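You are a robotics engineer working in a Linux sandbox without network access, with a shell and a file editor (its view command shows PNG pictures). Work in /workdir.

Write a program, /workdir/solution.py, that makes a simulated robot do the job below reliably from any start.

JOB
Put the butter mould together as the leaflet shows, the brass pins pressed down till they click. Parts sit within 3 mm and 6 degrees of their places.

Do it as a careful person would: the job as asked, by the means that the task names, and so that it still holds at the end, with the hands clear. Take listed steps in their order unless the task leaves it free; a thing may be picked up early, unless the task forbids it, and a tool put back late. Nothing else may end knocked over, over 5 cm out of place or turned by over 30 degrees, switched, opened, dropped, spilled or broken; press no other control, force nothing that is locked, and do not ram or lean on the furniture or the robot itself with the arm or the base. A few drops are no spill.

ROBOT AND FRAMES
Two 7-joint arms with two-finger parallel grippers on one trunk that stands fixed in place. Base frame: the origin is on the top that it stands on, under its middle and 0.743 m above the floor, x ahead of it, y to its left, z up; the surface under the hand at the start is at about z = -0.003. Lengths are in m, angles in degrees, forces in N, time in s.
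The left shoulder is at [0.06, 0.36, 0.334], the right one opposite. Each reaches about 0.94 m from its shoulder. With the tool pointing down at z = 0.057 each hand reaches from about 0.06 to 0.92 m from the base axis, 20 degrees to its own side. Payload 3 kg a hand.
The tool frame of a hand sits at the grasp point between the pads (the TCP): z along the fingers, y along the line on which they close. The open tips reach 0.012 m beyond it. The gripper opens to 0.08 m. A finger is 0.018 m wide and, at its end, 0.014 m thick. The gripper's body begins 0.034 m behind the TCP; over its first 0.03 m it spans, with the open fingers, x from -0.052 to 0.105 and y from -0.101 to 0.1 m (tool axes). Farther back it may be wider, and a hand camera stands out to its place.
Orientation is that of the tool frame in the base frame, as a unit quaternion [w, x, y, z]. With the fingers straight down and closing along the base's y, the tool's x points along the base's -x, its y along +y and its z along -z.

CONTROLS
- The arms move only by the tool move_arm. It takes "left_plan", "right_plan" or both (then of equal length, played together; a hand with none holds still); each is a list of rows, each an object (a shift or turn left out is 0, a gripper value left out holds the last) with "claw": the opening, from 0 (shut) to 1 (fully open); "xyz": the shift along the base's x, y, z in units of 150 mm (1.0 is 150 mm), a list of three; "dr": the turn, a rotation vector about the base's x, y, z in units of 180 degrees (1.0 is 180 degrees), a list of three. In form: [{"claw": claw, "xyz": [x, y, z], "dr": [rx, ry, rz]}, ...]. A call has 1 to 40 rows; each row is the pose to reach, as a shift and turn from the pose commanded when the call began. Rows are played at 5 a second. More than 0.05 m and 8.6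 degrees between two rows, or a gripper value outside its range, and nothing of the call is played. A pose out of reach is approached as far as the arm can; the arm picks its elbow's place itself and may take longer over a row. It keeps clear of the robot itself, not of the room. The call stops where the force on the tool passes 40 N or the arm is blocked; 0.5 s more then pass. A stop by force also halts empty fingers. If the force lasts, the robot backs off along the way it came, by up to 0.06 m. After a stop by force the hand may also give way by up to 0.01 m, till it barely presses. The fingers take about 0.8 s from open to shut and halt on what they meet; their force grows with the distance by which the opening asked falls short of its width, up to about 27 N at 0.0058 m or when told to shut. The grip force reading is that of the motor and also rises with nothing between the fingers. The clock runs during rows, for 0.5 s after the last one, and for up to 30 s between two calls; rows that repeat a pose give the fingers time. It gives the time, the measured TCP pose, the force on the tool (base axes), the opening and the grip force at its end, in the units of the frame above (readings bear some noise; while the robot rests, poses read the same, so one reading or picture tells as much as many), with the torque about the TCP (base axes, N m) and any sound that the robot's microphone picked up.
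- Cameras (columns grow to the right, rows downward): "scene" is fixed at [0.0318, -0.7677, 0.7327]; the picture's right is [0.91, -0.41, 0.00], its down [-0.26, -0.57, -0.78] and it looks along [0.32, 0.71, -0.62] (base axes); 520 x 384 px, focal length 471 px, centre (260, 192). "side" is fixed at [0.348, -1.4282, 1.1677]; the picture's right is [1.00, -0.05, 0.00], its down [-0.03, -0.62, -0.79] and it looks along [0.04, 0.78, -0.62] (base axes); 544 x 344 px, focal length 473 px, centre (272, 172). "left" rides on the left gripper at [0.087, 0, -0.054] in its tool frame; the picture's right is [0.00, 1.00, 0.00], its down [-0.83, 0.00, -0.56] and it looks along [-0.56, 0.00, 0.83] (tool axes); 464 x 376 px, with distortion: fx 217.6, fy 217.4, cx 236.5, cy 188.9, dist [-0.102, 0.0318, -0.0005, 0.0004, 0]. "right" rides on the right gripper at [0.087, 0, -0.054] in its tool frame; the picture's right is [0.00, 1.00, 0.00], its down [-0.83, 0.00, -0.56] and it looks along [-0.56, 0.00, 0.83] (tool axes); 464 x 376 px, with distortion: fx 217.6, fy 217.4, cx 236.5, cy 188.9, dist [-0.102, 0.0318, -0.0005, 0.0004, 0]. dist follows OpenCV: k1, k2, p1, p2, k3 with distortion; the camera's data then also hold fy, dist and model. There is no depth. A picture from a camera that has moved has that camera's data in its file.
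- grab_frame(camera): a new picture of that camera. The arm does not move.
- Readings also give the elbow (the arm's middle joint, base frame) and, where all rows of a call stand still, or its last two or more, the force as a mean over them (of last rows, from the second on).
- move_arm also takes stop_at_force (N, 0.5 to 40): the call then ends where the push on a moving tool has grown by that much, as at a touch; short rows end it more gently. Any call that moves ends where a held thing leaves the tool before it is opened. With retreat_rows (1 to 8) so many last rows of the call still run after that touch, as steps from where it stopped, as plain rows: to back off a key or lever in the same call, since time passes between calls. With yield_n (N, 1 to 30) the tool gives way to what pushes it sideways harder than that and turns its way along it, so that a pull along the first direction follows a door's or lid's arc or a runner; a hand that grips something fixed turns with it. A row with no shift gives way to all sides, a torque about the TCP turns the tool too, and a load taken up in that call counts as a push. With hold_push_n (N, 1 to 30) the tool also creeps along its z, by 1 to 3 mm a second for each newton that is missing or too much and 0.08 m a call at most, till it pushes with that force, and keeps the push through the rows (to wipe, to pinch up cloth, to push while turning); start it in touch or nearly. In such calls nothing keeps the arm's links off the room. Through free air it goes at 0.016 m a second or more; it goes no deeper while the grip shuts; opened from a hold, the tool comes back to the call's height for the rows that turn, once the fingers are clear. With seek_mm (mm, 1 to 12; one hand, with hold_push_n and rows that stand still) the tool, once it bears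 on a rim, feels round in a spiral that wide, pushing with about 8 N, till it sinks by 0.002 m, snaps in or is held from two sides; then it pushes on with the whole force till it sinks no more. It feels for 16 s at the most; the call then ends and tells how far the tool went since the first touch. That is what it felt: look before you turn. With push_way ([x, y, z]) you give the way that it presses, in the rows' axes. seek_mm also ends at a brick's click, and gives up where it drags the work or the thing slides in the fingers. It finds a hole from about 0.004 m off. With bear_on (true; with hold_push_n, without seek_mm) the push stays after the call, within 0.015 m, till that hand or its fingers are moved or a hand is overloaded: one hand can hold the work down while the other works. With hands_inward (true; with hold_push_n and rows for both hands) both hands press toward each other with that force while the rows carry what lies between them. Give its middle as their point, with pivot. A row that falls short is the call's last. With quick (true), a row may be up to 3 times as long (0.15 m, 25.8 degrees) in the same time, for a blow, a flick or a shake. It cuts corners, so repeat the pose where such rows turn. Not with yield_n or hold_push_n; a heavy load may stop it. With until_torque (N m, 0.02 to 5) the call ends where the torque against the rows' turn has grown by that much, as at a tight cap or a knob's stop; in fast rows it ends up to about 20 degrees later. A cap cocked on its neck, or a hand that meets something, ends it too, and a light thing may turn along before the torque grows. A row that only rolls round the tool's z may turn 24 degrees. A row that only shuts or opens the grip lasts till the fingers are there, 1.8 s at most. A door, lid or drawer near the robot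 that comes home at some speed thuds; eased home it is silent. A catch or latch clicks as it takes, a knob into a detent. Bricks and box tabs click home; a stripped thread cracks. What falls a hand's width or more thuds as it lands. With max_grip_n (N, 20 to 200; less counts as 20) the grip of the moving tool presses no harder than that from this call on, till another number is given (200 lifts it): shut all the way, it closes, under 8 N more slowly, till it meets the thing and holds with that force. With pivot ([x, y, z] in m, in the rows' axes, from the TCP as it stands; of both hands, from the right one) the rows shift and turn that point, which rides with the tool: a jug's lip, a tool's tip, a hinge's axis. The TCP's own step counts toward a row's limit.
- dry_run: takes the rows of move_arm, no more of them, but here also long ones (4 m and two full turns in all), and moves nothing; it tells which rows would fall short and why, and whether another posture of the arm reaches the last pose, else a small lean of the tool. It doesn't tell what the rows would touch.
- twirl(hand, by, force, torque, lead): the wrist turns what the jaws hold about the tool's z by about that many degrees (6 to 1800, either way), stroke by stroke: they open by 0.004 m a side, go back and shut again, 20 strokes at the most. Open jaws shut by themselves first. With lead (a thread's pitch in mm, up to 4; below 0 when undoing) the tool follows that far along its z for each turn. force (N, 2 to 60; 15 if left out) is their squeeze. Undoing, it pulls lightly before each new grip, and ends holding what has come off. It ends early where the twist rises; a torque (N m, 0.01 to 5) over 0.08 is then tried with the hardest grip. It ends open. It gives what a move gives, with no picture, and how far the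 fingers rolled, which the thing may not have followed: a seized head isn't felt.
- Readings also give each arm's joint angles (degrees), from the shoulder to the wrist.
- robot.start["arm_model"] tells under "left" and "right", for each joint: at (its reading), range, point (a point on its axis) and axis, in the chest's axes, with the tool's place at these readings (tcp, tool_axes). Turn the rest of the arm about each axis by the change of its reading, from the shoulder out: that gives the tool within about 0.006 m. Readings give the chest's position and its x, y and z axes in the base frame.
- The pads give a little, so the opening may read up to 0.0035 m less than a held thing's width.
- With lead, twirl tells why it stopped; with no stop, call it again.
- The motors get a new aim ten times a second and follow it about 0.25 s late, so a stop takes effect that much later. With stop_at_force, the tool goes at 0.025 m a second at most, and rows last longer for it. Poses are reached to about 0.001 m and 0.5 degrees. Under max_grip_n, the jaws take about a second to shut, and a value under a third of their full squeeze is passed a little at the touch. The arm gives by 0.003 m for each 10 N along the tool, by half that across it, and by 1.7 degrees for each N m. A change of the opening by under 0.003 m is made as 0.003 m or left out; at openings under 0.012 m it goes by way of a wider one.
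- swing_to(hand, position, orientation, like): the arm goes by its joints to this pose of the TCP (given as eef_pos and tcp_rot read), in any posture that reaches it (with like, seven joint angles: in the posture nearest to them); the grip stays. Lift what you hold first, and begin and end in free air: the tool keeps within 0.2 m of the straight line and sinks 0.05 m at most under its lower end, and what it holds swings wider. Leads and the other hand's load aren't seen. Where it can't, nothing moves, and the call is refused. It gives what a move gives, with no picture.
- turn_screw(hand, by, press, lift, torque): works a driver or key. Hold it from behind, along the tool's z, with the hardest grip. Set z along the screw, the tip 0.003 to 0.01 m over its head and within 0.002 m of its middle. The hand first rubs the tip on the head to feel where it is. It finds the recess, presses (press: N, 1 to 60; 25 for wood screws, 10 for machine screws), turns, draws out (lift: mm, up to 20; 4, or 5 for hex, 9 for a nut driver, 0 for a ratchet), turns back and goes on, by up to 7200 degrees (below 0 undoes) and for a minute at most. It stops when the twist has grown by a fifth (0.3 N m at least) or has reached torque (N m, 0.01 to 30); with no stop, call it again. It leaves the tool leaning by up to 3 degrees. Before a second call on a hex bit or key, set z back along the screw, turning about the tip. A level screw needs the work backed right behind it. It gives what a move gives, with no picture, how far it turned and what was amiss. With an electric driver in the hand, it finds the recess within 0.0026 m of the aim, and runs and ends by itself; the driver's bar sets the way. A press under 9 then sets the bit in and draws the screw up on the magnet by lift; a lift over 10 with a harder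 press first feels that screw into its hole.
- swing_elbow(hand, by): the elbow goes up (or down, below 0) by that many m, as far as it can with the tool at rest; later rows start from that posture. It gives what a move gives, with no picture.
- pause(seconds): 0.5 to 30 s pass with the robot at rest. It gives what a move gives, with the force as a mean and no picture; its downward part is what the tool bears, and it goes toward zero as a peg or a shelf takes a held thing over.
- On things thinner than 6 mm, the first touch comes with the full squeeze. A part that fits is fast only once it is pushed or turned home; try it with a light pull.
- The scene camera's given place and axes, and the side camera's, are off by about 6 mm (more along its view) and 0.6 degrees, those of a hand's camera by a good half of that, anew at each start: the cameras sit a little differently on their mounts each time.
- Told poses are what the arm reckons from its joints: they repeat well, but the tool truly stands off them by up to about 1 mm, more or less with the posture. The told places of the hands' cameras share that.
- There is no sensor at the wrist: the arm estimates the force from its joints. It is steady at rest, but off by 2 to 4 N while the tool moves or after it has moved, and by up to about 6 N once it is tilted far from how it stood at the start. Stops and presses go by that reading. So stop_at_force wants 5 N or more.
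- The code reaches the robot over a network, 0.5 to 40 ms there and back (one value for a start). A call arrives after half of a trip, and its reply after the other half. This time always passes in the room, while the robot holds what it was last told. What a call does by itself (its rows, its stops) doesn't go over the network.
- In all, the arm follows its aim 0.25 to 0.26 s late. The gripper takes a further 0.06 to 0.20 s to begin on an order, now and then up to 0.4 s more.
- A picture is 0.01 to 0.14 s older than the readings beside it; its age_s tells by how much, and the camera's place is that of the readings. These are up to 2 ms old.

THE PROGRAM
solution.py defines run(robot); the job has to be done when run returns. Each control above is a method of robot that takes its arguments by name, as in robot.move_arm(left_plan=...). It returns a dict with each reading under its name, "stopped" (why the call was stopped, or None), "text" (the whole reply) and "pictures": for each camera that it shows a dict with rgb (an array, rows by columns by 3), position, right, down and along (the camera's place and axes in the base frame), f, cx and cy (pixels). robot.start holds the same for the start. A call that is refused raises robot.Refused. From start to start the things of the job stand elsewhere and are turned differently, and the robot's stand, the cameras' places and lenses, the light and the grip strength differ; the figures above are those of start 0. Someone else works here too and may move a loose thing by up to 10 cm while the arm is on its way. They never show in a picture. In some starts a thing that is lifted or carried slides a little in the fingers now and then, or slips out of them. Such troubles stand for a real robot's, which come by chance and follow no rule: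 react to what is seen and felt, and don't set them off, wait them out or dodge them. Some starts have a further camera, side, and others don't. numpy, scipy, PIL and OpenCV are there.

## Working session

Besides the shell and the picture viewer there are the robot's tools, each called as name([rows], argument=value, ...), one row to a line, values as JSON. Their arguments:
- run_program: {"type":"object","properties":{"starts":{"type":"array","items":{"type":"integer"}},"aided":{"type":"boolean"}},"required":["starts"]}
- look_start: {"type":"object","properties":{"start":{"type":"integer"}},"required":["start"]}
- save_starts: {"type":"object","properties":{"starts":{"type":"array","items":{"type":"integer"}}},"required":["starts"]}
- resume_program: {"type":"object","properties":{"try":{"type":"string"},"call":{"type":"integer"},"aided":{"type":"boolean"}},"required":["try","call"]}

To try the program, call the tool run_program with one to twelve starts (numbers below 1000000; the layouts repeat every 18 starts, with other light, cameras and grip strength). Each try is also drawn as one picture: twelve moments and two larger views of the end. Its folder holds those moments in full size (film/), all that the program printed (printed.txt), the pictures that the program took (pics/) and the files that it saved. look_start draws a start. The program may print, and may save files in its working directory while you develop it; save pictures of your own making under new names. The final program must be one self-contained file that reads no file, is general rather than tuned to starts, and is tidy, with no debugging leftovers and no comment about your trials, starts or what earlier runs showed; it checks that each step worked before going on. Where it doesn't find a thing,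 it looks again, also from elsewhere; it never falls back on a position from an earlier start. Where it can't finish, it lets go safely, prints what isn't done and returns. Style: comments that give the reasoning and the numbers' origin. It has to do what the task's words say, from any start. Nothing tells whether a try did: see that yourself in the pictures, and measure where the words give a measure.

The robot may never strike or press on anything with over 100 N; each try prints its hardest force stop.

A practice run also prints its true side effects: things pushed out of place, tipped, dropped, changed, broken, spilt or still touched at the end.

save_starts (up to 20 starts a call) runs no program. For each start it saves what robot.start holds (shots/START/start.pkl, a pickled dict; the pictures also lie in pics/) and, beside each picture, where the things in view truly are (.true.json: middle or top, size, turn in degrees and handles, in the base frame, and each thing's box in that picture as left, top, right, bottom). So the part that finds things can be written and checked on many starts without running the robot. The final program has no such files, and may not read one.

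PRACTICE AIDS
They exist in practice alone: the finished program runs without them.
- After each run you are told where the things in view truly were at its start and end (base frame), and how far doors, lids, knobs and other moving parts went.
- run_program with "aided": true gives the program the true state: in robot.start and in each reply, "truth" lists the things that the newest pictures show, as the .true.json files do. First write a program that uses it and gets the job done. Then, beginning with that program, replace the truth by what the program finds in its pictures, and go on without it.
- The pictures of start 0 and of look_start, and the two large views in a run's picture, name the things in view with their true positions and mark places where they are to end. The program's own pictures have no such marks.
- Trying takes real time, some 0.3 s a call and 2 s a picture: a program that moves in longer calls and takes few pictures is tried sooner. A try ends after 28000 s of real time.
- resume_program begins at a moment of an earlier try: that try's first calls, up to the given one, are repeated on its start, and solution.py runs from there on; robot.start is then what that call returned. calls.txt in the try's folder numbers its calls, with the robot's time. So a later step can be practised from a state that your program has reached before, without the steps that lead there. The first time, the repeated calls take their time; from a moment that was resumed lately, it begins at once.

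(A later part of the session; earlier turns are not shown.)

```bash
cd /workdir && ls && wc -l src/*.py && cat build.sh && cat src/a_geom.py src/b_shapes.py
```

```text
__pycache__
build.sh
dev
n.sh
pics
runs
shots
solution.py
src
src_v1
src_v2
src_v3
start0
   148 src/a_geom.py
   173 src/b_shapes.py
   522 src/c_vision.py
   322 src/d_arm.py
   678 src/e_job.py
    41 src/x_collect.py
    35 src/x_drops.py
    19 src/x_guard.py
    12 src/x_resume.py
    19 src/x_wig.py
    50 src/z_rec.py
  2019 total
#!/bin/bash
# build.sh dev [extra python] | final
cd /workdir/src
if [ "$1" = final ]; then cat a_geom.py b_shapes.py c_vision.py d_arm.py e_job.py | grep -v '#DEV$' > ../solution.py
else (cat a_geom.py b_shapes.py c_vision.py d_arm.py e_job.py z_rec.py; echo "SURVEY_ONLY=False"; echo "$2") > ../solution.py; fi
python -m py_compile ../solution.py && wc -l ../solution.py
"""Put the butter mould together in the leaflet's order.

Print block, two grooved sides (grooves inward), two end pieces, two yokes, two
brass pins (pressed till they click), presser.

The hand cameras survey the table; things are found by colour and shape and then
measured by fitting their models' edges, which also calibrates the cameras' mounts
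and gives the table's height. For each part a planner picks the arm and the grasp.
The part is measured again just before it is gripped, once more in the fingers
together with the mould, and a last time in its seat.

Poses are 4x4 matrices in the base frame. Lengths are in m unless marked mm.
"""
import itertools
from collections import namedtuple
from contextlib import suppress
from functools import cache

import cv2
import numpy as np
from scipy.sparse.csgraph import dijkstra
from scipy.spatial import ConvexHull, KDTree
from scipy.spatial.transform import Rotation

MM = 0.001


class Setback(Exception):
    """A step did not work; the job looks again and plans anew."""


# ---------------------------------------------------------------------------
# Poses and boxes
# ---------------------------------------------------------------------------

def pose(position=(0, 0, 0), axes=np.eye(3)):
    T = np.eye(4)
    T[:3, :3], T[:3, 3] = axes, position
    return T


def turn(axis, degrees):
    return pose(axes=Rotation.from_euler(axis, degrees, degrees=True).as_matrix())


def place_mm(x, y, z, yaw=0):
    return pose(np.array([x, y, z]) * MM) @ turn("z", yaw)


def raised(T, height):
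    return pose((0, 0, height)) @ T


def apply(T, points):
    return np.asarray(points) @ T[:3, :3].T + T[:3, 3]


def unit(v):
    return v / (norm(v, axis=-1, keepdims=True) + 1e-12)


def pointing(a, b):
    """A pose at a, with its z towards b."""
    return pose(a, Rotation.align_vectors([np.subtract(b, a)], [(0, 0, 1)])[0].as_matrix())


def from_vector(v):
    """Pose from a shift and a rotation vector (radians)."""
    return pose(v[:3], Rotation.from_rotvec(v[3:]).as_matrix())


def to_vector(T):
    return np.r_[T[:3, 3], Rotation.from_matrix(T[:3, :3]).as_rotvec()]


def differs(A, B, distance, degrees):
    gap = to_vector(inv(A) @ B)
    return norm(gap[:3]) > distance or norm(gap[3:]) > np.radians(degrees)


inv, norm = np.linalg.inv, np.linalg.norm
DOWN = turn("y", 180)  # fingers straight down, closing along y

# Boxes with rounded corners: their poses (..., n, 4, 4) and, for each, three half
# extents and a radius. With extents of zero they also serve as capsules.
Boxes = namedtuple("Boxes", "T size")


def boxes_around(solids, radius=0.0):
    low = np.array([s.min(0) for s in solids])
    high = np.array([s.max(0) for s in solids])
    return Boxes(np.array([pose(c) for c in (low + high) / 2]),
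                 np.c_[(high - low) / 2, np.full(len(solids), radius)])


def capsule(a, b, radius):
    half = norm(np.subtract(b, a)) / 2
    return Boxes((pointing(a, b) @ pose((0, 0, half)))[None], np.array([[0, 0, half, radius]]))


def moved(T, boxes):
    """The boxes carried along by one pose, or by each of a stack of poses."""
    return Boxes(T[..., None, :, :] @ boxes.T, boxes.size)


def grown(boxes, margin):
    return Boxes(boxes.T, boxes.size + (0, 0, 0, margin))


def some(boxes, start, stop=None):
    return Boxes(boxes.T[..., start:stop, :, :], boxes.size[start:stop])


def joined(groups):
    return Boxes(np.concatenate([g.T for g in groups], -3), np.vstack([g.size for g in groups]))


def clearance(moving, fixed, enough=0.06):
    """For each of a stack of box sets, its least distance from the fixed boxes.

    The gap along any direction is a lower bound of the distance. Tried are the 15
    separating axes and the line between the boxes' (nearly) closest points.
    """
    def nearest(T, half, point):
        local = np.einsum("...ji,...j->...i", T[..., :3, :3], point - T[..., :3, 3])
        local = np.clip(local, -half, half)
        return np.einsum("...ij,...j->...i", T[..., :3, :3], local) + T[..., :3, 3]

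    centres = moving.T[:, :, None, :3, 3]
    rough = norm(nearest(fixed.T, fixed.size[:, :3], centres) - centres, axis=-1)
    rough -= (norm(moving.size[:, :3], axis=1) + moving.size[:, 3])[:, None] + fixed.size[:, 3]
    k, i, j = np.nonzero(rough < enough)
    A, a, B, b = moving.T[k, i], moving.size[i], fixed.T[j], fixed.size[j]
    on_a = A[:, :3, 3]
    for _ in range(3):
        on_b = nearest(B, b[:, :3], on_a)
        on_a = nearest(A, a[:, :3], on_b)
    u, v = A[:, :3, :3].transpose(0, 2, 1), B[:, :3, :3].transpose(0, 2, 1)
    crossed = np.cross(u[:, :, None], v[:, None]).reshape(-1, 9, 3)
    axes = np.concatenate([u, v, crossed, (on_b - on_a)[:, None]], 1) + 1e-9
    axes /= norm(axes, axis=2, keepdims=True)
    gaps = (abs(axes @ (B - A)[:, :3, 3:]) - abs(axes @ A[:, :3, :3]) @ a[:, :3, None]
            - abs(axes @ B[:, :3, :3]) @ b[:, :3, None])
    least = np.full(len(moving.T), enough)
    np.minimum.at(least, k, gaps.max((1, 2), initial=-1) - a[:, 3] - b[:, 3])
    return least


# ---------------------------------------------------------------------------
# The things. Their measured sizes are in mm, the origin is the middle of the foot.
# ---------------------------------------------------------------------------

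def cuboid(*ranges):
    """Corners of a box; a range is (from, to), or a width about zero."""
    spans = [r if np.ndim(r) else (-r / 2, r / 2) for r in ranges]
    return np.array(list(itertools.product(*spans))) * MM


def rectangle(length, width, z, x=0, y=0):
    corners = ((1, 1), (-1, 1), (-1, -1), (1, -1))
    return np.array([(x + i * length / 2, y + j * width / 2, z) for i, j in corners]) * MM


def circle(radius, z, x=0, y=0):
    a = np.radians(np.arange(0, 360, 22.5))
    return np.c_[x + radius * np.cos(a), y + radius * np.sin(a), z + 0 * a] * MM


def slab(length, width, foot, top, foot_chamfer=0, top_chamfer=0):
    levels = ((foot, foot_chamfer), (foot + foot_chamfer, 0), (top - top_chamfer, 0), (top, top_chamfer))
    return np.vstack([rectangle(length - 2 * c, width - 2 * c, z) for z, c in levels])


def turned(*profile):
    """A round solid from (radius, height) pairs."""
    return np.vstack([circle(r, z) for r, z in profile])


class Shape:
    """Convex solids, and the outlines of holes in their top (marks)."""

    def __init__(self, name, colour, solids, marks=(), grip=None, is_round=False):
        self.name, self.colour, self.solids = name, colour, solids
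        self.grip, self.is_round = grip, is_round  # the box that fingers take; round about z?
        self.boxes = boxes_around(solids)
        self.corners = np.vstack(solids)
        self.planes, edges = [], []
        hulls = [ConvexHull(points) for points in solids]
        for index, hull in enumerate(hulls):
            self.planes.append(np.unique(hull.equations.round(6), axis=0))
            for face, neighbours in enumerate(hull.neighbors):
                for k, other in enumerate(neighbours):
                    normals = hull.equations[[face, other], :3]
                    if other > face and normals[0] @ normals[1] < 0.9999:
                        edges.append((hull.points[np.delete(hull.simplices[face], k)], normals, index))
        for mark in marks:
            edges += [(mark[[k - 1, k]], [(0, 0, 1)] * 2, -1) for k in range(len(mark))]
        self.ends, self.normals, self.owner = (np.array(column) for column in zip(*edges))
        self.middle = np.average(self.boxes.T[:, :3, 3], axis=0, weights=[h.volume for h in hulls])
        self.radius = norm(self.corners - self.middle, axis=1).max()

    def outside(self, points):
        """How far the points lie outside (below zero: inside)."""
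        return np.min([(points @ p[:, :3].T + p[:, 3]).max(1) for p in self.planes], 0)

    def hides(self, eye, points, owner=None):
        """Which points the solids hide from the eye (or touch), other than each point's own solid."""
        hidden = np.zeros(len(points), bool)
        sight = points - eye
        if (norm(np.cross(sight, self.middle - eye), axis=1) < self.radius * norm(sight, axis=1)).any():
            for index, planes in enumerate(self.planes):
                a, b = (p @ planes[:, :3].T + planes[:, 3] - 0.3 * MM for p in (points, eye))
                crossing = a / (a - b + 1e-12)
                enters, leaves = np.where(a > 0, crossing, 0).max(1), np.where(b > 0, crossing, 1).min(1)
                hidden |= (enters <= leaves) & ~((a > 0) & (b > 0)).any(1) & (owner != index)
        return hidden

    def outline(self, eye, step):
        """Points `step` radians apart on the edges that show: silhouette, sharp folds, marks.

        Returns them with their edges' directions and outward normals.
        """
        start, along = self.ends[:, 0], self.ends[:, 1] - self.ends[:, 0]
        sight = eye - self.ends.mean(1)
        distance = norm(sight, axis=1)
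        facing = np.einsum("ijk,ik->ij", self.normals, sight) / distance[:, None]
        sharp = ((self.normals[:, 0] * self.normals[:, 1]).sum(1) < 0.3) | (self.owner < 0)
        shows = (facing.prod(1) < 0) | (sharp & (facing > 0.12).all(1))
        angle = np.r_[0, np.cumsum(shows * norm(np.cross(along, sight), axis=1) / distance ** 2)]
        at = np.arange(step / 2, angle[-1], step)
        edge = np.searchsorted(angle, at) - 1
        points = start[edge] + along[edge] * ((at - angle[edge]) / np.diff(angle)[edge])[:, None]
        lifted = points + np.outer(self.owner[edge] < 0, (0, 0, 0.5 * MM))
        seen = ~self.hides(eye, lifted, self.owner[edge])
        return points[seen], along[edge[seen]], self.normals[edge[seen]].sum(1)


def side_solids():
    """A 176 x 14 x 64 board less two grooves, 11 wide and 5 deep, in its +y face."""
    board = slab(176, 14, 0, 64, 1.2, 1.2)
    cuts = [((-88, -7), (88, 2)), ((-88, 2), (-66, 7)), ((-55, 2), (55, 7)), ((66, 2), (88, 7))]
    return [np.clip(board, np.r_[low, 0] * MM, np.r_[high, 64] * MM) for low, high in cuts]


BOTH = (1, -1)
TABLE = np.array([0.83, 1.37])  # depth and length, in m
BASE = Shape("base", "yellow", [cuboid(210, 116, (0, 22))],
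             [rectangle(93.2, 37.2, 22)] + [rectangle(177.4, 15.2, 22, y=33 * s) for s in BOTH]
             + [circle(4.6, 22, x=78 * s) for s in BOTH])
BLOCK = Shape("print block", "red", [slab(107.6, 49.9, 5.5, 21.5, 0.3, 0.9), slab(92, 36, 0, 5.5, 1.3)],
              [circle(6.1, 21.5, x=7.7 * s) * (1, 1.2, 1) for s in BOTH],  # the carving's two ovals
              grip=cuboid(107.6, 49.9, (5.5, 21.5)))
SIDE = Shape("grooved side", "yellow", side_solids(), grip=cuboid(176, 14, (0, 64)))
END = Shape("end piece", "yellow", [slab(10, 60.8, 0, 56, 2, 2)], grip=cuboid(10, 60.8, (0, 56)))
YOKE = Shape("yoke", "red",
             [cuboid(18, 104, (20, 36))]
             + [np.vstack([cuboid(18, (40.6 * s, 52 * s), (5.7, 20)), cuboid(18, (43.4 * s, 52 * s), (0, 0))])
                for s in BOTH],
             [circle(4.6, 36)], grip=cuboid(18, 104, (20, 36)))
PIN = Shape("brass pin", "brass",
            [turned((2.4, 0), (3.9, 3.7), (3.9, 86.4)), turned((9, 86.4), (9.9, 88.3), (9.9, 102.3), (6, 105.6))],
            grip=cuboid(20, 20, (86, 105.6)), is_round=True)
PRESSER = Shape("presser", "yellow",
                [slab(107, 49.3, 0, 11.6, 1.7, 0.7), turned((9, 11.6), (9, 50)),
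                 turned((9, 50), (15, 58), (15, 75), (10.7, 78.5), (2, 80))],
                grip=cuboid(30, 30, (50, 80)), is_round=True)
LONG_DRAINER = Shape("long drainer", "yellow", [cuboid(116, 200, (0, 20))])
SHORT_DRAINER = Shape("short drainer", "yellow", [cuboid(104, 170, (0, 30))])
# The leaflet is a board that leans back by 30 degrees on its stand; its x points away from the reader.
LEANING = place_mm(-96, 0, 3) @ turn("y", 30)
LEAFLET = Shape("leaflet", "light", [apply(LEANING, cuboid((0, 4), 420, (0, 302)))])
LEAFLET.boxes = moved(LEANING, boxes_around([cuboid((0, 150), 420, (0, 302))], 3 * MM))

# Where the drainers' slots hold their parts.
RACKS = {
    LONG_DRAINER: [(SIDE, place_mm(33 * s, 0, 8, 90)) for s in BOTH],
    SHORT_DRAINER: [(END, place_mm(28 * s, -40, 16)) for s in BOTH] + [(PIN, place_mm(28 * s, 50, 6)) for s in BOTH],
}

# The leaflet's steps: each kind of part with its seats on the base. The sides sink
# 8 mm into their slots, the yokes' bars rest on them, the pins' heads on the yokes.
STEPS = [
    (BLOCK, [place_mm(0, 0, 16.5)]),
    (SIDE, [place_mm(0, -33, 14), place_mm(0, 33, 14, 180)]),
    (END, [place_mm(60.5 * s, 0, 22) for s in BOTH]),
    (YOKE, [place_mm(78 * s, 0, 58) for s in BOTH]),
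    (PIN, [place_mm(78 * s, 0, 8) for s in BOTH]),
    (PRESSER, [place_mm(0, 0, 38)]),
]


def equal_turns(shape):
    """The turns about its own z that leave a part looking and fitting the same."""
    step = {SIDE: 360, LONG_DRAINER: 360, SHORT_DRAINER: 360, LEAFLET: 360, PIN: 30}.get(shape, 180)
    return [turn("z", a) for a in range(0, 360, step)]


def tidied(shape, T):
    """Of the poses that look like this one, the one that suits the planner's grasps and seats."""
    if shape in (SIDE, END) and T[2, 2] < 0:  # they are the same upside down
        return T @ pose(shape.middle) @ turn("y", 180) @ pose(-shape.middle)
    if shape is PIN:  # its y level
        return T @ turn("z", np.degrees(np.arctan2(T[2, 1], T[2, 0])))
    return T


@cache
def resting_poses(shape):
    """The distinct ways a part can rest on a level top at the origin, upright first."""
    hull = ConvexHull(shape.corners)
    found = []
    for plane in sorted(np.unique(hull.equations.round(5), axis=0), key=lambda plane: plane[2]):
        T = pose(axes=Rotation.align_vectors([(0, 0, -1)], [plane[:3]])[0].as_matrix()) @ pose(-shape.middle)
        height = -apply(T, shape.corners)[:, 2].min()
        plumb = apply(inv(T), circle(50, -1000) * height)  # under its middle, when tipped by 3 degrees any way
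        stands = (plumb @ hull.equations[:, :3].T + hull.equations[:, 3]).max() < 0.02 * MM
        if stands and all(norm(apply(E, T[2, :3]) - old[2, :3]) > 0.3 for old in found for E in equal_turns(shape)):
            found.append(raised(tidied(shape, T) if shape is PIN else T, height))
    return found
```

```bash
cd /workdir && cat src/c_vision.py
```

```text
# ---------------------------------------------------------------------------
# Seeing
# ---------------------------------------------------------------------------

def play(shift_mm, turn_degrees):
    """How far a pose may be off (one sigma) along and about the x, y and z of what carries it."""
    return np.r_[np.broadcast_to(shift_mm, 3) * MM, np.radians(np.broadcast_to(turn_degrees, 3))]


LYING = play((30, 30, 0.5), (0.15, 0.15, 20))  # free on the table; the rest is the arm's own error
SLOTTED = play((1, 1, 0.1), (0.15, 0.15, 1.5))  # it stands on its slot's floor
# A held part, in level axes with y across the pads. These centre it, but it may sink or pivot between them.
HELD = play((0.3, 0.3, 8), 0.3)
PIVOTED = play((0.6, 0.3, 8), (0.5, 5, 0.5))
SLID = play((8, 0.3, 8), (0.5, 10, 0.5))
ASTRAY = play(10, 10)
SEEN, SURE = 0.45, 0.75  # values of Scene.match: a right pose gives 0.55 to 0.95


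class Frame:
    """A pose that pictures can correct: its `rest` pose on the parent, and an offset from that.

    The offset goes along and about the axes of a hinge; by default the parent's, at the rest position.
    """

    def __init__(self, parent, rest, freedom):
        self.put(parent, rest, freedom)

    def put(self, parent, rest, freedom, hinge=None):
        self.parent, self.rest, self.freedom, self.own_hinge, self.offset = parent, rest, freedom, hinge, np.zeros(6)

    def hand_to(self, parent, freedom):
        self.put(parent, inv(parent.T) @ self.T, freedom)

    @property
    def carrier(self):
        return self.parent.T if self.parent else pose()

    @property
    def hinge(self):
        return pose(self.rest[:3, 3]) if self.own_hinge is None else self.own_hinge

    @property
    def local(self):
        return self.hinge @ from_vector(self.offset) @ inv(self.hinge) @ self.rest

    @property
    def T(self):
        return self.carrier @ self.local

    def rides_on(self, other):
        return self is other or (isinstance(self.parent, Frame) and self.parent.rides_on(other))


class Thing(Frame):
    def __init__(self, shape, parent, rest, freedom):
        super().__init__(parent, rest, freedom)
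        self.shape, self.home = shape, rest

    @property
    def boxes(self):
        return moved(self.T, self.shape.boxes)

    @property
    def middle(self):
        return apply(self.T, self.shape.middle)


def gap_to(things, points):
    """How far each point lies outside all the things."""
    return np.min([thing.shape.outside(apply(inv(thing.T), points)) for thing in things] + [np.ones(len(points))], 0)


def sample(image, pixels, how=cv2.INTER_LINEAR):
    return cv2.remap(image, pixels.astype(np.float32), None, how)


Edges = namedtuple("Edges", "points slopes misses weights colours")


class View(Frame):
    """A hand camera's picture. Its own offset is the error of the arm's told pose."""

    def __init__(self, picture, mount, robot_boxes):
        axes = Rotation.from_matrix(np.c_[picture["right"], picture["down"], picture["along"]]).as_matrix()
        super().__init__(None, pose(picture["position"], axes), play(0.4, 0.09))
        self.mount, self.lens = mount, np.array(picture["dist"], float)
        self.focal, self.centre = np.array([picture["f"], picture["fy"]]), np.array([picture["cx"], picture["cy"]])
        self.image = cv2.GaussianBlur(picture["rgb"].astype(np.float32), (0, 0), 0.6)
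        height, width = self.image.shape[:2]
        coarse = np.dstack(np.meshgrid(np.arange(0.5, width, 2), np.arange(0.5, height, 2)))
        self.rays = self.rays_of(coarse).T.astype(np.float32)
        self.free_depth = np.pad(self.depth_of(robot_boxes)[4:-4, 4:-4], 4)

        # Colours are taken relative to the table's grey: the darker of the nearly neutral pixels.
        logs = np.log(cv2.GaussianBlur(self.image, (0, 0), 0.8) + 10)
        neutral = logs[self.free_depth > 8]
        warmth = neutral[:, 0] - neutral[:, 2]
        neutral = neutral[warmth < np.percentile(warmth, 5) + 0.2]
        grey = np.median(neutral[neutral[:, 1] <= np.percentile(neutral[:, 1], 60)], 0)
        red, green, blue = cv2.split(logs - grey)
        warmth = red - blue  # table within 0.08, walls and leaflet 0.1, drainers 0.25, wood and brass more
        wood = np.clip((warmth - 0.11) / 0.1, 0, 1)
        reddish = np.clip(((red - green) / np.maximum(warmth, 0.01) - 0.33) / 0.08, 0, 1)  # pale 0.32, red 0.42
        # For each colour, from 1 where a pixel has it to 0 where it shows the table.
        self.evidence = {"yellow": wood * (1 - 0.25 * reddish), "red": wood * (0.6 + 0.4 * reddish),
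                         "brass": np.clip((green - blue - 0.3) / 0.2, 0, 1),  # wood 0.2 to 0.5, brass 0.45 to 1
                         "light": np.clip((warmth + 0.12 * green - 0.08) / 0.06, 0, 1)}
        self.gold = np.clip(150 * (green - blue), 0, 255)  # brass mirrors light and dark, but keeps this hue

    @property
    def T(self):
        return self.rest @ from_vector(self.mount.offset + self.offset)

    def project(self, points):
        """Pixel indices and depths. The told centre counts from a pixel's corner, hence the half."""
        x, y, depth = np.moveaxis(apply(inv(self.T), points), -1, 0)
        x, y = (np.where(depth > 0.01, np.clip(c / np.maximum(depth, 0.01), -3, 3), 3) for c in (x, y))
        k1, k2, p1, p2, k3 = self.lens
        r = x * x + y * y
        gain = 1 + r * (k1 + r * (k2 + r * k3)) + 2 * (p1 * y + p2 * x)
        return np.stack([x * gain + p2 * r, y * gain + p1 * r], -1) * self.focal + self.centre - 0.5, depth

    def rays_of(self, pixels):
        """The points at unit depth that these pixels show, in the camera's axes."""
        bent = ((pixels + 0.5 - self.centre) / self.focal).reshape(-1, 1, 2)
        return np.c_[cv2.undistortPoints(bent, np.eye(3), self.lens)[:, 0], np.ones(len(bent))]

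    def depth_of(self, boxes):
        """The depth at which each pixel's ray meets one of the boxes; 9 m where it meets none."""
        depth = np.full(self.rays.shape[1], 9, np.float32)
        for T, size in zip((inv(boxes.T) @ self.T).astype(np.float32), boxes.size.astype(np.float32)):
            slowness = 1 / (T[:3, :3] @ self.rays + 1e-12)
            middle, half = -T[:3, 3:] * slowness, (size[:3, None] + size[3]) * abs(slowness)
            enters, leaves = (middle - half).max(0), (middle + half).min(0)
            depth = np.where((0 < enters) & (enters < leaves), np.minimum(depth, enters), depth)
        return depth.reshape(len(self.image) // 2, -1).repeat(2, 0).repeat(2, 1)

    def behind(self, points, things):
        """Which points the things hide."""
        hidden, eye = np.zeros(len(points), bool), self.T[:3, 3]
        for thing in things:
            back = inv(thing.T)
            hidden |= thing.shape.hides(apply(back, eye), apply(back, points))
        return hidden

    def edges(self, thing, things, reach):
        """Look for the thing's edges within `reach` pixels of where its model puts them.

        For each model point: how many pixels outward the edge lies (miss), how clear it is
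        (weight), by how many pixels a shift of the point would move it (slope), and whether
        the colours on its two sides are the expected ones.
        """
        T, eye = thing.T, self.T[:3, 3]
        points, along, outward = thing.shape.outline(apply(inv(T), eye), 3 / self.focal[0])
        points = apply(T, points)
        pixels, depth = self.project(points)
        column, row = np.clip(pixels + 0.5, 0, np.array(self.free_depth.shape[::-1]) - 1).astype(int).T
        seen = depth.clip(MM) < self.free_depth[row, column]
        if seen.any():
            nearer = points + (eye - points) * 2 * MM / depth[:, None]  # an edge that rests on something shows
            seen &= ~self.behind(nearer, [other for other in things if other is not thing])
        if not seen.any():
            return Edges(points[seen], points[seen], *np.zeros((3, 0)))
        points, pixels = points[seen], pixels[seen]
        motion = (self.project(points[:, None] + 1e-5 * np.eye(3))[0] - pixels[:, None]) / 1e-5
        tangent = np.einsum("nij,ni->nj", motion, along[seen] @ T[:3, :3].T)
        tangent /= norm(tangent, axis=1, keepdims=True)
        normal = tangent[:, ::-1] * (1, -1)
        normal *= np.where(np.einsum("nij,ni,nj->n", motion, outward[seen] @ T[:3, :3].T, normal) < 0, -1, 1)[:, None]
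        slopes = np.einsum("nij,nj->ni", motion, normal)

        def across(steps, aside=0):
            return (pixels + aside * tangent)[:, None] + steps[:, None] * normal[:, None]

        steps = np.arange(-reach - 1, reach + 1.1, 0.5)
        image = np.dstack([self.gold, self.image[..., 2]]) if thing.shape is PIN else self.image
        profile = sum(sample(image, across(steps, k), cv2.INTER_CUBIC) for k in (-1, 0, 1)) / 3
        change, steps = norm(profile[:, 2:] - profile[:, :-2], axis=2), steps[2:-2]
        peaks = (change[:, 1:-1] >= change[:, :-2]) & (change[:, 1:-1] > change[:, 2:])
        # Colour bleeds by about 2 pixels, so the outside is judged at 3.5.
        evidence = self.evidence[thing.shape.colour]
        if thing.shape is PIN:  # brass is yellower than whatever lies behind it
            inside, outside = (sample(self.gold, across(steps + k)) for k in (-2.5, 3.5))
            colours = sample(evidence, across(steps - 2.5)) * np.clip((inside - outside) / 20, 0, 1)
        else:  # wood has the table behind it, or the wood of a known thing; the leaflet has any colour
            beside = eye + 9 * (points + 3.5 * slopes / (slopes ** 2).sum(1, keepdims=True) - eye)
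            backed, printed = (self.behind(beside, [other for other in things if (other.shape is LEAFLET) == k])[:, None]
                               for k in (False, True))
            inside, outside = (sample(evidence, across(steps + k)) for k in (-1, 3.5))
            colours = inside * (1 - abs(np.minimum(2 * outside, 1) - backed) * (1 - 0.7 * printed))
        best = (peaks * change[:, 1:-1] * (0.1 + colours) * np.exp(-(steps / reach) ** 2)).argmax(1)
        rows = np.arange(len(points))
        before, peak, after = (change[rows, best + k] for k in range(3))
        misses = steps[best] + np.clip((before - after) / np.minimum(before - 2 * peak + after, -1e-6), -1, 1) / 4
        weights = np.clip((peak - 4) / 15, 0, 1) * peaks[rows, best]  # grain alone makes about 4 levels a pixel
        return Edges(points, slopes, misses, weights, colours[rows, best])

    def layer(self, image, points):
        return sample(image, self.project(points)[0])

    def lines(self):
        """The straight edges of wood that are over 12 pixels long, as the rays to their ends."""
        detector = cv2.createLineSegmentDetector(scale=1, quant=1)
        red = np.sqrt(self.image[..., 0] * 255)  # the root lightens the shadows
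        found = [detector.detect(image.astype(np.uint8))[0] for image in (red, self.gold)] + [np.zeros(4)]
        ends = np.concatenate([each.reshape(-1, 2, 2) for each in found if each is not None])
        wood = cv2.dilate(self.evidence["yellow"] * (self.free_depth > 8), np.ones((5, 5)))
        wanted = (norm(BOTH @ ends, axis=1) > 12) & (sample(wood, ends.mean(1)[None])[0] > 0.7)
        return unit(self.rays_of(ends) @ self.T[:3, :3].T).reshape(-1, 2, 3)[wanted]


def wires(views, centre, radius):
    """The straight edges in space, as pairs of ends, that at least three of the pictures agree on."""
    lines = [view.lines() for view in views]
    in_view = np.repeat(np.eye(len(views)), list(map(len, lines)), 0)
    rays, eyes = np.concatenate(lines), in_view @ [view.T[:3, 3] for view in views]
    normals = unit(np.cross(rays[:, 0], rays[:, 1]))  # each line spans a plane with its camera

    def support(ends, k):
        """The share of an edge's length that line k covers, fading out at 2 pixels (0.009 rad) beside it."""
        a, b = np.moveaxis(unit(ends - eyes[k, None]), 1, 0)
        off = abs(rays[k] @ unit(np.cross(a, b))[..., None]).max((1, 2), initial=0)
        at = ((rays[k] - a[:, None]) @ (b - a)[..., None])[..., 0] / (((b - a) ** 2).sum(1, keepdims=True) + 1e-12)
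        return abs(at.clip(0, 1) @ BOTH) * np.clip(1.5 - off / 0.006, 0, 1)

    def votes(shares):
        return np.minimum(shares @ in_view, 1).sum(-1)

    guesses, offsets = [], (eyes * normals).sum(1)
    for line, (eye, pair) in enumerate(zip(eyes, rays)):  # cut it with the planes of all other lines
        ends = eye + pair * ((offsets - normals @ eye)[:, None] / (normals @ pair.T + 1e-12))[..., None]
        k = np.flatnonzero((abs(normals @ normals[line]) < 0.97) & (norm(ends - centre, axis=2).max(1) < radius))
        ends = ends[k[support(ends[k], k) > 0.4]]
        if len(ends):
            shares = np.zeros((len(ends), len(rays)))
            guess, k = np.nonzero(abs(ends.mean(1) @ normals.T - offsets) < 4 * MM)
            shares[guess, k] = support(ends[guess], k)
            best = votes(shares).argmax()
            guesses.append(((votes(shares[best]) - 2) * norm(BOTH @ ends[best]) ** 0.5, line, shares[best], ends[best]))
    unused, found = np.ones(len(rays), bool), []
    for _, line, shares, ends in sorted(guesses, reverse=True):
        if unused[line] and votes(shares * unused) > 2.2:  # a line shows one edge only, which rules out most ghosts
            found.append(ends)
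            unused &= shares == 0
    return found


def poses_on(shape, edges, count):
    """Distinct poses at which a shape has an edge on one of these edges, and lies best on the others."""
    def dotted(lines, step):
        return np.vstack([np.linspace(a, b, 2 + int(norm(b - a) / step)) for a, b in lines])

    spins = np.array([turn("z", a) for a in range(0, 360, 8)])
    own = [(norm(b - a), inv(pointing(a, b))) for pair in shape.ends for a, b in (pair, pair[::-1])]
    poses = [pointing(a, b) @ spins @ back for pair in edges for a, b in (pair, pair[::-1])
             for length, back in own if length > 0.3 * shape.radius and -0.6 * length < norm(b - a) - length < 0.02]
    if not poses:
        return
    poses, tree, points = np.concatenate(poses), KDTree(dotted(shape.ends, MM)), dotted(edges, 0.015)
    gaps = tree.query((points - poses[:, None, :3, 3]) @ poses[:, :3, :3], distance_upper_bound=5 * MM)[0]
    scores = np.maximum(5 * MM - gaps, 0).sum(1)
    probes = np.c_[shape.grip, np.ones(8)].T
    places = poses @ probes
    for _ in range(count):
        best = poses[scores.argmax()]
        yield best
        for E in equal_turns(shape):
            scores[abs(places - best @ E @ probes).max((1, 2)) < 8 * MM] = -1


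def pin_poses(views, centre, radius, count, free):
    """Likely poses of pins: a head is a spot, and its shaft a line from there, that is yellowest in all pictures."""
    masks = [np.float32(view.free_depth > 8) for view in views]
    images = [np.dstack([cv2.GaussianBlur(view.gold, (0, 0), 2.5) * mask, mask]) for view, mask in zip(views, masks)]

    def yellowness(points):
        total = sum(view.layer(image, points) for view, image in zip(views, images))
< truncated 20 characters >[..., 0] / (total[..., 1] + 1)

    grid = np.mgrid[-radius:radius:0.005, -radius:radius:0.005, -0.01:0.13:0.005].T + centre * (1, 1, 0)
    grid = grid.reshape(len(grid), -1, 3)
    scores = yellowness(grid)
    shafts = unit(np.random.default_rng(0).normal(size=(4000, 1, 3))) * np.linspace(0.03, 0.096, 16)[:, None]
    for _ in range(count):
        head = grid.reshape(-1, 3)[scores.argmax()]
        scores[norm(grid - head, axis=2) < 0.02] = 0
        fill = yellowness(head + shafts).sum(1) * (free(head + shafts[:, 8]) > 0)  # only its tip can be in a hole
        yield pointing(head + shafts[fill.argmax(), -1], head)


class Scene:
    """The table, the things found on it so far, and the ways to measure them."""

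    def __init__(self):
        self.table = Frame(None, pose(), play((0.001, 0.001, 10), (0.02, 0.02, 0.001)))
        self.things = []

    def group(self, thing):
        """The thing with all that sits on it."""
        return [other for other in self.things if other.rides_on(thing)]

    def adjust(self, views, free, reaches=(8, 5, 3, 2, 2)):
        """Move the free frames till the models' edges lie on the pictures' (robust least squares)."""
        moving = [thing for thing in self.things if any(thing.rides_on(frame) for frame in free)]
        stiffness = np.concatenate([frame.freedom for frame in free]) ** -2
        # What lies loose has no place to be drawn back to; there the stiffness only damps the steps.
        anchor = stiffness * np.concatenate([frame.freedom < play(20, 15) for frame in free])
        for reach in reaches:
            rows = []
            for view, thing in itertools.product(views, moving):
                edges = view.edges(thing, self.things, reach)
                effect = np.zeros((len(edges.points), len(stiffness)))
                for k, frame in enumerate(free):
                    sign = thing.rides_on(frame) - (frame in (view, view.mount))
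                    if sign:
                        T = frame.carrier @ frame.hinge @ pose(frame.offset[:3]) if sign > 0 else view.T
                        moments = np.cross(edges.points - T[:3, 3], edges.slopes)
                        effect[:, 6 * k:6 * k + 6] = sign * np.c_[edges.slopes @ T[:3, :3], moments @ T[:3, :3]]
                rows.append((effect, edges.misses, edges.weights * (0.2 + 0.8 * edges.colours)))
            effect, misses, weights = (np.concatenate(column) for column in zip(*rows))
            offsets, step = np.concatenate([frame.offset for frame in free]), np.zeros(len(stiffness))
            for tolerance in reach / np.array([1, 2, 4, 5]):  # what stays far off is some other edge
                weighted = effect.T * weights / (1 + ((misses - effect @ step) / tolerance) ** 2)
                step = np.linalg.solve(weighted @ effect + np.diag(stiffness), weighted @ misses - anchor * offsets)
            for frame, offset in zip(free, (offsets + step).reshape(-1, 6)):
                frame.offset = offset

    def match(self, things, views, apart=()):
        """How well the pictures bear the models out (0 to 1), and on how many edge points.

        It is the share of points that have an edge within a pixel, between the right
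        colours. Points on the things in `apart` are left out: such edges may be theirs.
        """
        good = []
        for view, thing in itertools.product(views, things):
            edges = view.edges(thing, self.things, 2)
            near = abs(edges.misses) < (1.5 if thing.shape is PIN else 1)  # hue is more blurred
            good.extend((near * np.minimum(3 * edges.weights, 1) * edges.colours)[gap_to(apart, edges.points) > 2 * MM])
        return sum(good) / (len(good) + 5 * len(views)), len(good)

    def floor(self, centre, cells, cell):
        """A square grid on the table's plane, along its edges."""
        line = np.arange(-cells, cells + 1) * cell
        x, y, _ = apply(inv(self.table.T), centre)
        return apply(self.table.T, np.dstack(np.meshgrid(line + x, line + y, 0, indexing="ij")))

    def find_table(self, views):
        """Lay the table's rectangle over its colour, in a map of 1 cm cells round the robot."""
        floor = apply(pose((0, 0, self.table.T[2, 3])), np.dstack(np.mgrid[-150:151, -150:151, :1]) * 0.01)
        dark = np.zeros(floor.shape[:2], np.float32)
        for view in views:  # things can hide the table but not feign it, so seeing it counts double
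            dark += view.layer((2 - 3 * view.evidence["light"]) * (view.free_depth > 8), floor)
        dark, best = dark.clip(-1, 1), []
        for yaw in np.arange(-90, 90, 0.5):
            turned_map = cv2.warpAffine(dark, cv2.getRotationMatrix2D((150, 150), -yaw, 1), dark.shape)
            fill = cv2.blur(turned_map, np.round(TABLE[::-1] / 0.01).astype(int))[150:]  # the robot is on its near half
            i, j = np.unravel_index(fill.argmax(), fill.shape)
            best.append((fill.max(), turn("z", yaw) @ pose((i * 0.01, j * 0.01 - 1.5, 0))))
        fill, self.table.rest = max(best, key=lambda entry: entry[0])
        self.dark = dark  #DEV
        return fill

    def template(self, thing, cell):
        """Points on top of the group (weights adding up to 1) and in a ring round it (to -1).

        Rows are x, y from the thing, height over the table, weight.
        """
        origin = self.table.T @ pose((*thing.rest[:2, 3], 0))
        group = [(member.shape, inv(origin) @ member.T) for member in self.group(thing)]
        corners, rim = np.vstack([apply(T, shape.corners) for shape, T in group]), np.array([4.5, 4.5, 0]) * cell
        grid = np.stack(np.meshgrid(*map(np.arange, corners.min(0) - rim, corners.max(0) + rim, [cell] * 3)), -1)
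        gaps = [shape.outside(apply(inv(T), grid.reshape(-1, 3))) for shape, T in group]
        solid = np.min(gaps, 0).reshape(grid.shape[:3]) < cell / 4
        top, covered = (solid * grid[..., 2]).max(2), solid.any(2).astype(np.uint8)
        ring = cv2.dilate(covered, np.ones((7, 7))) > cv2.dilate(covered, np.ones((3, 3)))
        rows = []
        for where, height, weight, count in ((covered > 0, top, 1, 120), (ring, 0 * top, -0.5, 70),
                                             (ring, cv2.dilate(top, np.ones((7, 7))), -0.5, 70)):
            points = np.c_[grid[where][:, 0, :2], height[where]]
            points = points[np.random.default_rng(len(rows)).permutation(len(points))[:count]]
            rows.append(np.c_[points, np.full(len(points), weight / len(points))])
        return np.vstack(rows)

    def unexplained(self, view, known):
        """Mask of the pixels that look onto the table and show neither the robot nor a known thing."""
        top = Boxes(self.table.T[None], np.array([[*(TABLE / 2 - 0.02), MM, 0]]))
        mask = (view.free_depth > 8) & (view.depth_of(top) < 8)
        for thing in known:
            mask &= view.depth_of(grown(thing.boxes, 3 * MM)) > 8
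        return mask.astype(np.float32)

    def candidates(self, thing, views, centre, radius, count):
        """Rest poses, level shifts and turns of its own, at which its colour fills its template best."""
        cell = 0.015 if thing.shape is LEAFLET else 0.005
        template = self.template(thing, cell)
        pad, half = int(norm(template[:, :2], axis=1).max() / cell) + 2, int(radius / cell)
        floor = self.floor(centre, half + pad, cell)
        masks = [self.unexplained(view, [t for t in self.things if not t.rides_on(thing)]) for view in views]
        images = [np.dstack([(2 * view.evidence[thing.shape.colour] - 1) * mask, mask])
                  for view, mask in zip(views, masks)]
        levels, layers = np.round(template[:, 2] / (2 * cell)), {}
        for level in set(levels):
            total = sum(view.layer(image, floor + (0, 0, 2 * cell * level)) for view, image in zip(views, images))
            layers[level] = total[..., 0] / (total[..., 1] + 0.3)
        # Of turns that look the same, the smallest is taken. The leaflet faces the table's front.
        twofold = thing.T[2, 2] > 0.9 and len(equal_turns(thing.shape)) > 1
        widest = 30 if thing.shape is LEAFLET else 90 if twofold else 180
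        yaws = np.arange(-widest, widest, min(widest / 10, 6))
        scores = np.zeros((len(yaws), 2 * half + 1, 2 * half + 1), np.float32)
        for score, yaw in zip(scores, yaws):
            cells = np.round(apply(turn("z", yaw), template[:, :3])[:, :2] / cell).astype(int) + pad
            for (i, j), level, weight in zip(cells, levels, template[:, 3].tolist()):
                score += weight * layers[level][i:i + len(score), j:j + len(score)]
        found = []
        for _ in range(count):
            k, i, j = np.unravel_index(scores.argmax(), scores.shape)
            x, y, _ = apply(inv(self.table.T), floor[i + pad, j + pad])
            found.append(pose((x, y, thing.rest[2, 3]), (turn("z", yaws[k]) @ thing.rest)[:3, :3]))
            scores[np.arange(k - 4, k + 5) % len(yaws), max(i - 6, 0):i + 7, max(j - 6, 0):j + 7] = -9
        return found

    def overlaps(self, thing):
        others = [other.boxes for other in self.things if not other.rides_on(thing)]
        return bool(others) and clearance(moved(thing.T[None], thing.shape.boxes), joined(others))[0] < -8 * MM

    def best_of(self, thing, starts, views, reaches):
        """Fit from each (rest, offset) in the picture that shows most of it, and keep the best match."""
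        results = []
        for thing.rest, thing.offset in starts:
            view = max(views, key=lambda v: self.match([thing], [v])[1])
            self.adjust([view], [thing], reaches)
            match = self.match(self.group(thing), [view])[0] * (thing.parent is not self.table or not self.overlaps(thing))
            results.append((match, thing.rest, thing.offset))
        match, thing.rest, thing.offset = max(results, key=lambda result: result[0])
        self.results = results  #DEV
        return match

    def find(self, thing, views, centre, radius):
        """Put a thing that lies on the table where it matches best within the radius; returns that match."""
        thing.offset = np.zeros(6)
        starts = [(rest, thing.offset) for rest in self.candidates(thing, views, centre, radius, 8)]
        return self.best_of(thing, starts, views, (10, 7, 5, 3, 2))

    def guesses(self, thing, others, views, centre, radius):
        """Poses at which a thing may lie, each with its freedom: flat on the table or, for a part, any way at all."""
        def free(points):
            return np.minimum(gap_to(others, points), points[:, 2] - self.table.T[2, 3])

        shape = thing.shape
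        for rest in [pose()] if shape.grip is None else resting_poses(shape):
            thing.put(self.table, rest, LYING)
            self.find(thing, views, centre, radius)
            yield thing.T, LYING
        if shape is PIN:
            yield from ((T, ASTRAY) for T in pin_poses(views, centre, radius, 8, free))
        elif shape.grip is not None:
            strays = [ends for ends in wires(views, centre, radius) if free(np.linspace(*ends, 5)).clip(0).mean() > 2.5 * MM]
            yield from ((T, ASTRAY) for T in poses_on(shape, strays[:16], 40))

    def locate(self, thing, views, centre, radius):
        """Put a thing where it matches best within the radius, however it lies there; returns that match."""
        others, results = [other for other in self.things if not other.rides_on(thing)], []
        for T, freedom in self.guesses(thing, others, views, centre, radius):
            rest = inv(self.table.T) @ T
            thing.put(self.table, rest, freedom, pose(apply(rest, thing.shape.middle)))
            self.adjust(views, [thing], (6, 4, 3, 2))
            possible = (apply(thing.local, thing.shape.corners)[:, 2].min() > -5 * MM
                        and gap_to(others, thing.middle[None])[0] > 0)
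            # A freer fit gains a little by chance.
            results.append((possible * self.match([thing], views, others)[0] - 0.04 * (freedom is ASTRAY), thing.T))
        match, T = max(results, key=lambda result: result[0])
        thing.put(self.table, inv(self.table.T) @ tidied(thing.shape, T), LYING)
        for other in others:  # what is stuck in a slot, or lies wholly on a drainer or the mould, goes with that
            gap = clearance(moved(T[None], thing.shape.boxes), joined([member.boxes for member in self.group(other)]))[0]
            if (other.shape is BASE or other.shape in RACKS) and gap < 3 * MM < apply(thing.local, thing.shape.corners)[:, 2].min():
                thing.hand_to(other, SLOTTED)
                break
        self.results = results  #DEV
        note('locate', thing, match, np.round(sorted(r[0] for r in results)[-4:], 2))  #DEV
        return match

    def track(self, thing, view):
        """Measure a thing on the table anew, searching the 10 cm it may have been moved. False if it is gone."""
        before, centre = (thing.rest, thing.offset), thing.middle
        if self.match(self.group(thing), [view])[1] < 30:
            note('unseen', thing)  #DEV
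            return True  # its place does not show
        match = self.best_of(thing, [before], [view], (10, 7, 5, 3, 2))
        if match < SURE or norm(thing.middle - centre) > 4 * MM:
            fitted = (thing.rest, thing.offset)
            if self.find(thing, [view], centre, 0.14) < match + 0.05:
                thing.rest, thing.offset = fitted
        match, count = self.match(self.group(thing), [view])
        note('track', thing, match, count)  #DEV
        if match < SEEN or count < 20:
            thing.rest, thing.offset = before
            return False
        return True

    def follow(self, part, view):
        """Measure a held part. One camera hardly sees depth, so a freer fit counts only if it is clearly better."""
        level = Rotation.align_vectors([(0, 1, 0), part.parent.T[2, :3]], np.eye(3)[1:], [np.inf, 1])[0].as_matrix()
        part.put(part.parent, part.local, HELD, pose(axes=level))

        def fit(freedom, *starts):
            part.freedom = freedom
            starts = [(part.rest, play((x, 0, z), (0, pitch, 0))) for x, z, pitch in itertools.product(*starts)]
            return self.best_of(part, starts, [view], (4, 3, 2) if freedom is HELD else (6, 4, 3, 2)), part.offset

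        match, offset = fit(HELD, [0], (0, -4, -8, -13, 4), [0])
        pivoted = fit(PIVOTED, [0], (0, offset[2] / MM), (0, -3, 3, -9, 9))
        note('held', part, pivoted[0], match, offset[2] * 1e3)  #DEV
        if pivoted[0] > match + 0.1 * (part.shape in (END, PIN)):  # seen edge-on, chance alone can gain that much
            match, offset = pivoted
        if match < 0.55:
            slid = fit(SLID, (0, -8, 8), (0, -10, -20), (0, -15, 15, -30, 30))
            note('slid', part, slid[0])  #DEV
            if slid[0] > match + 0.2:
                offset = slid[1]
        part.offset = offset
```

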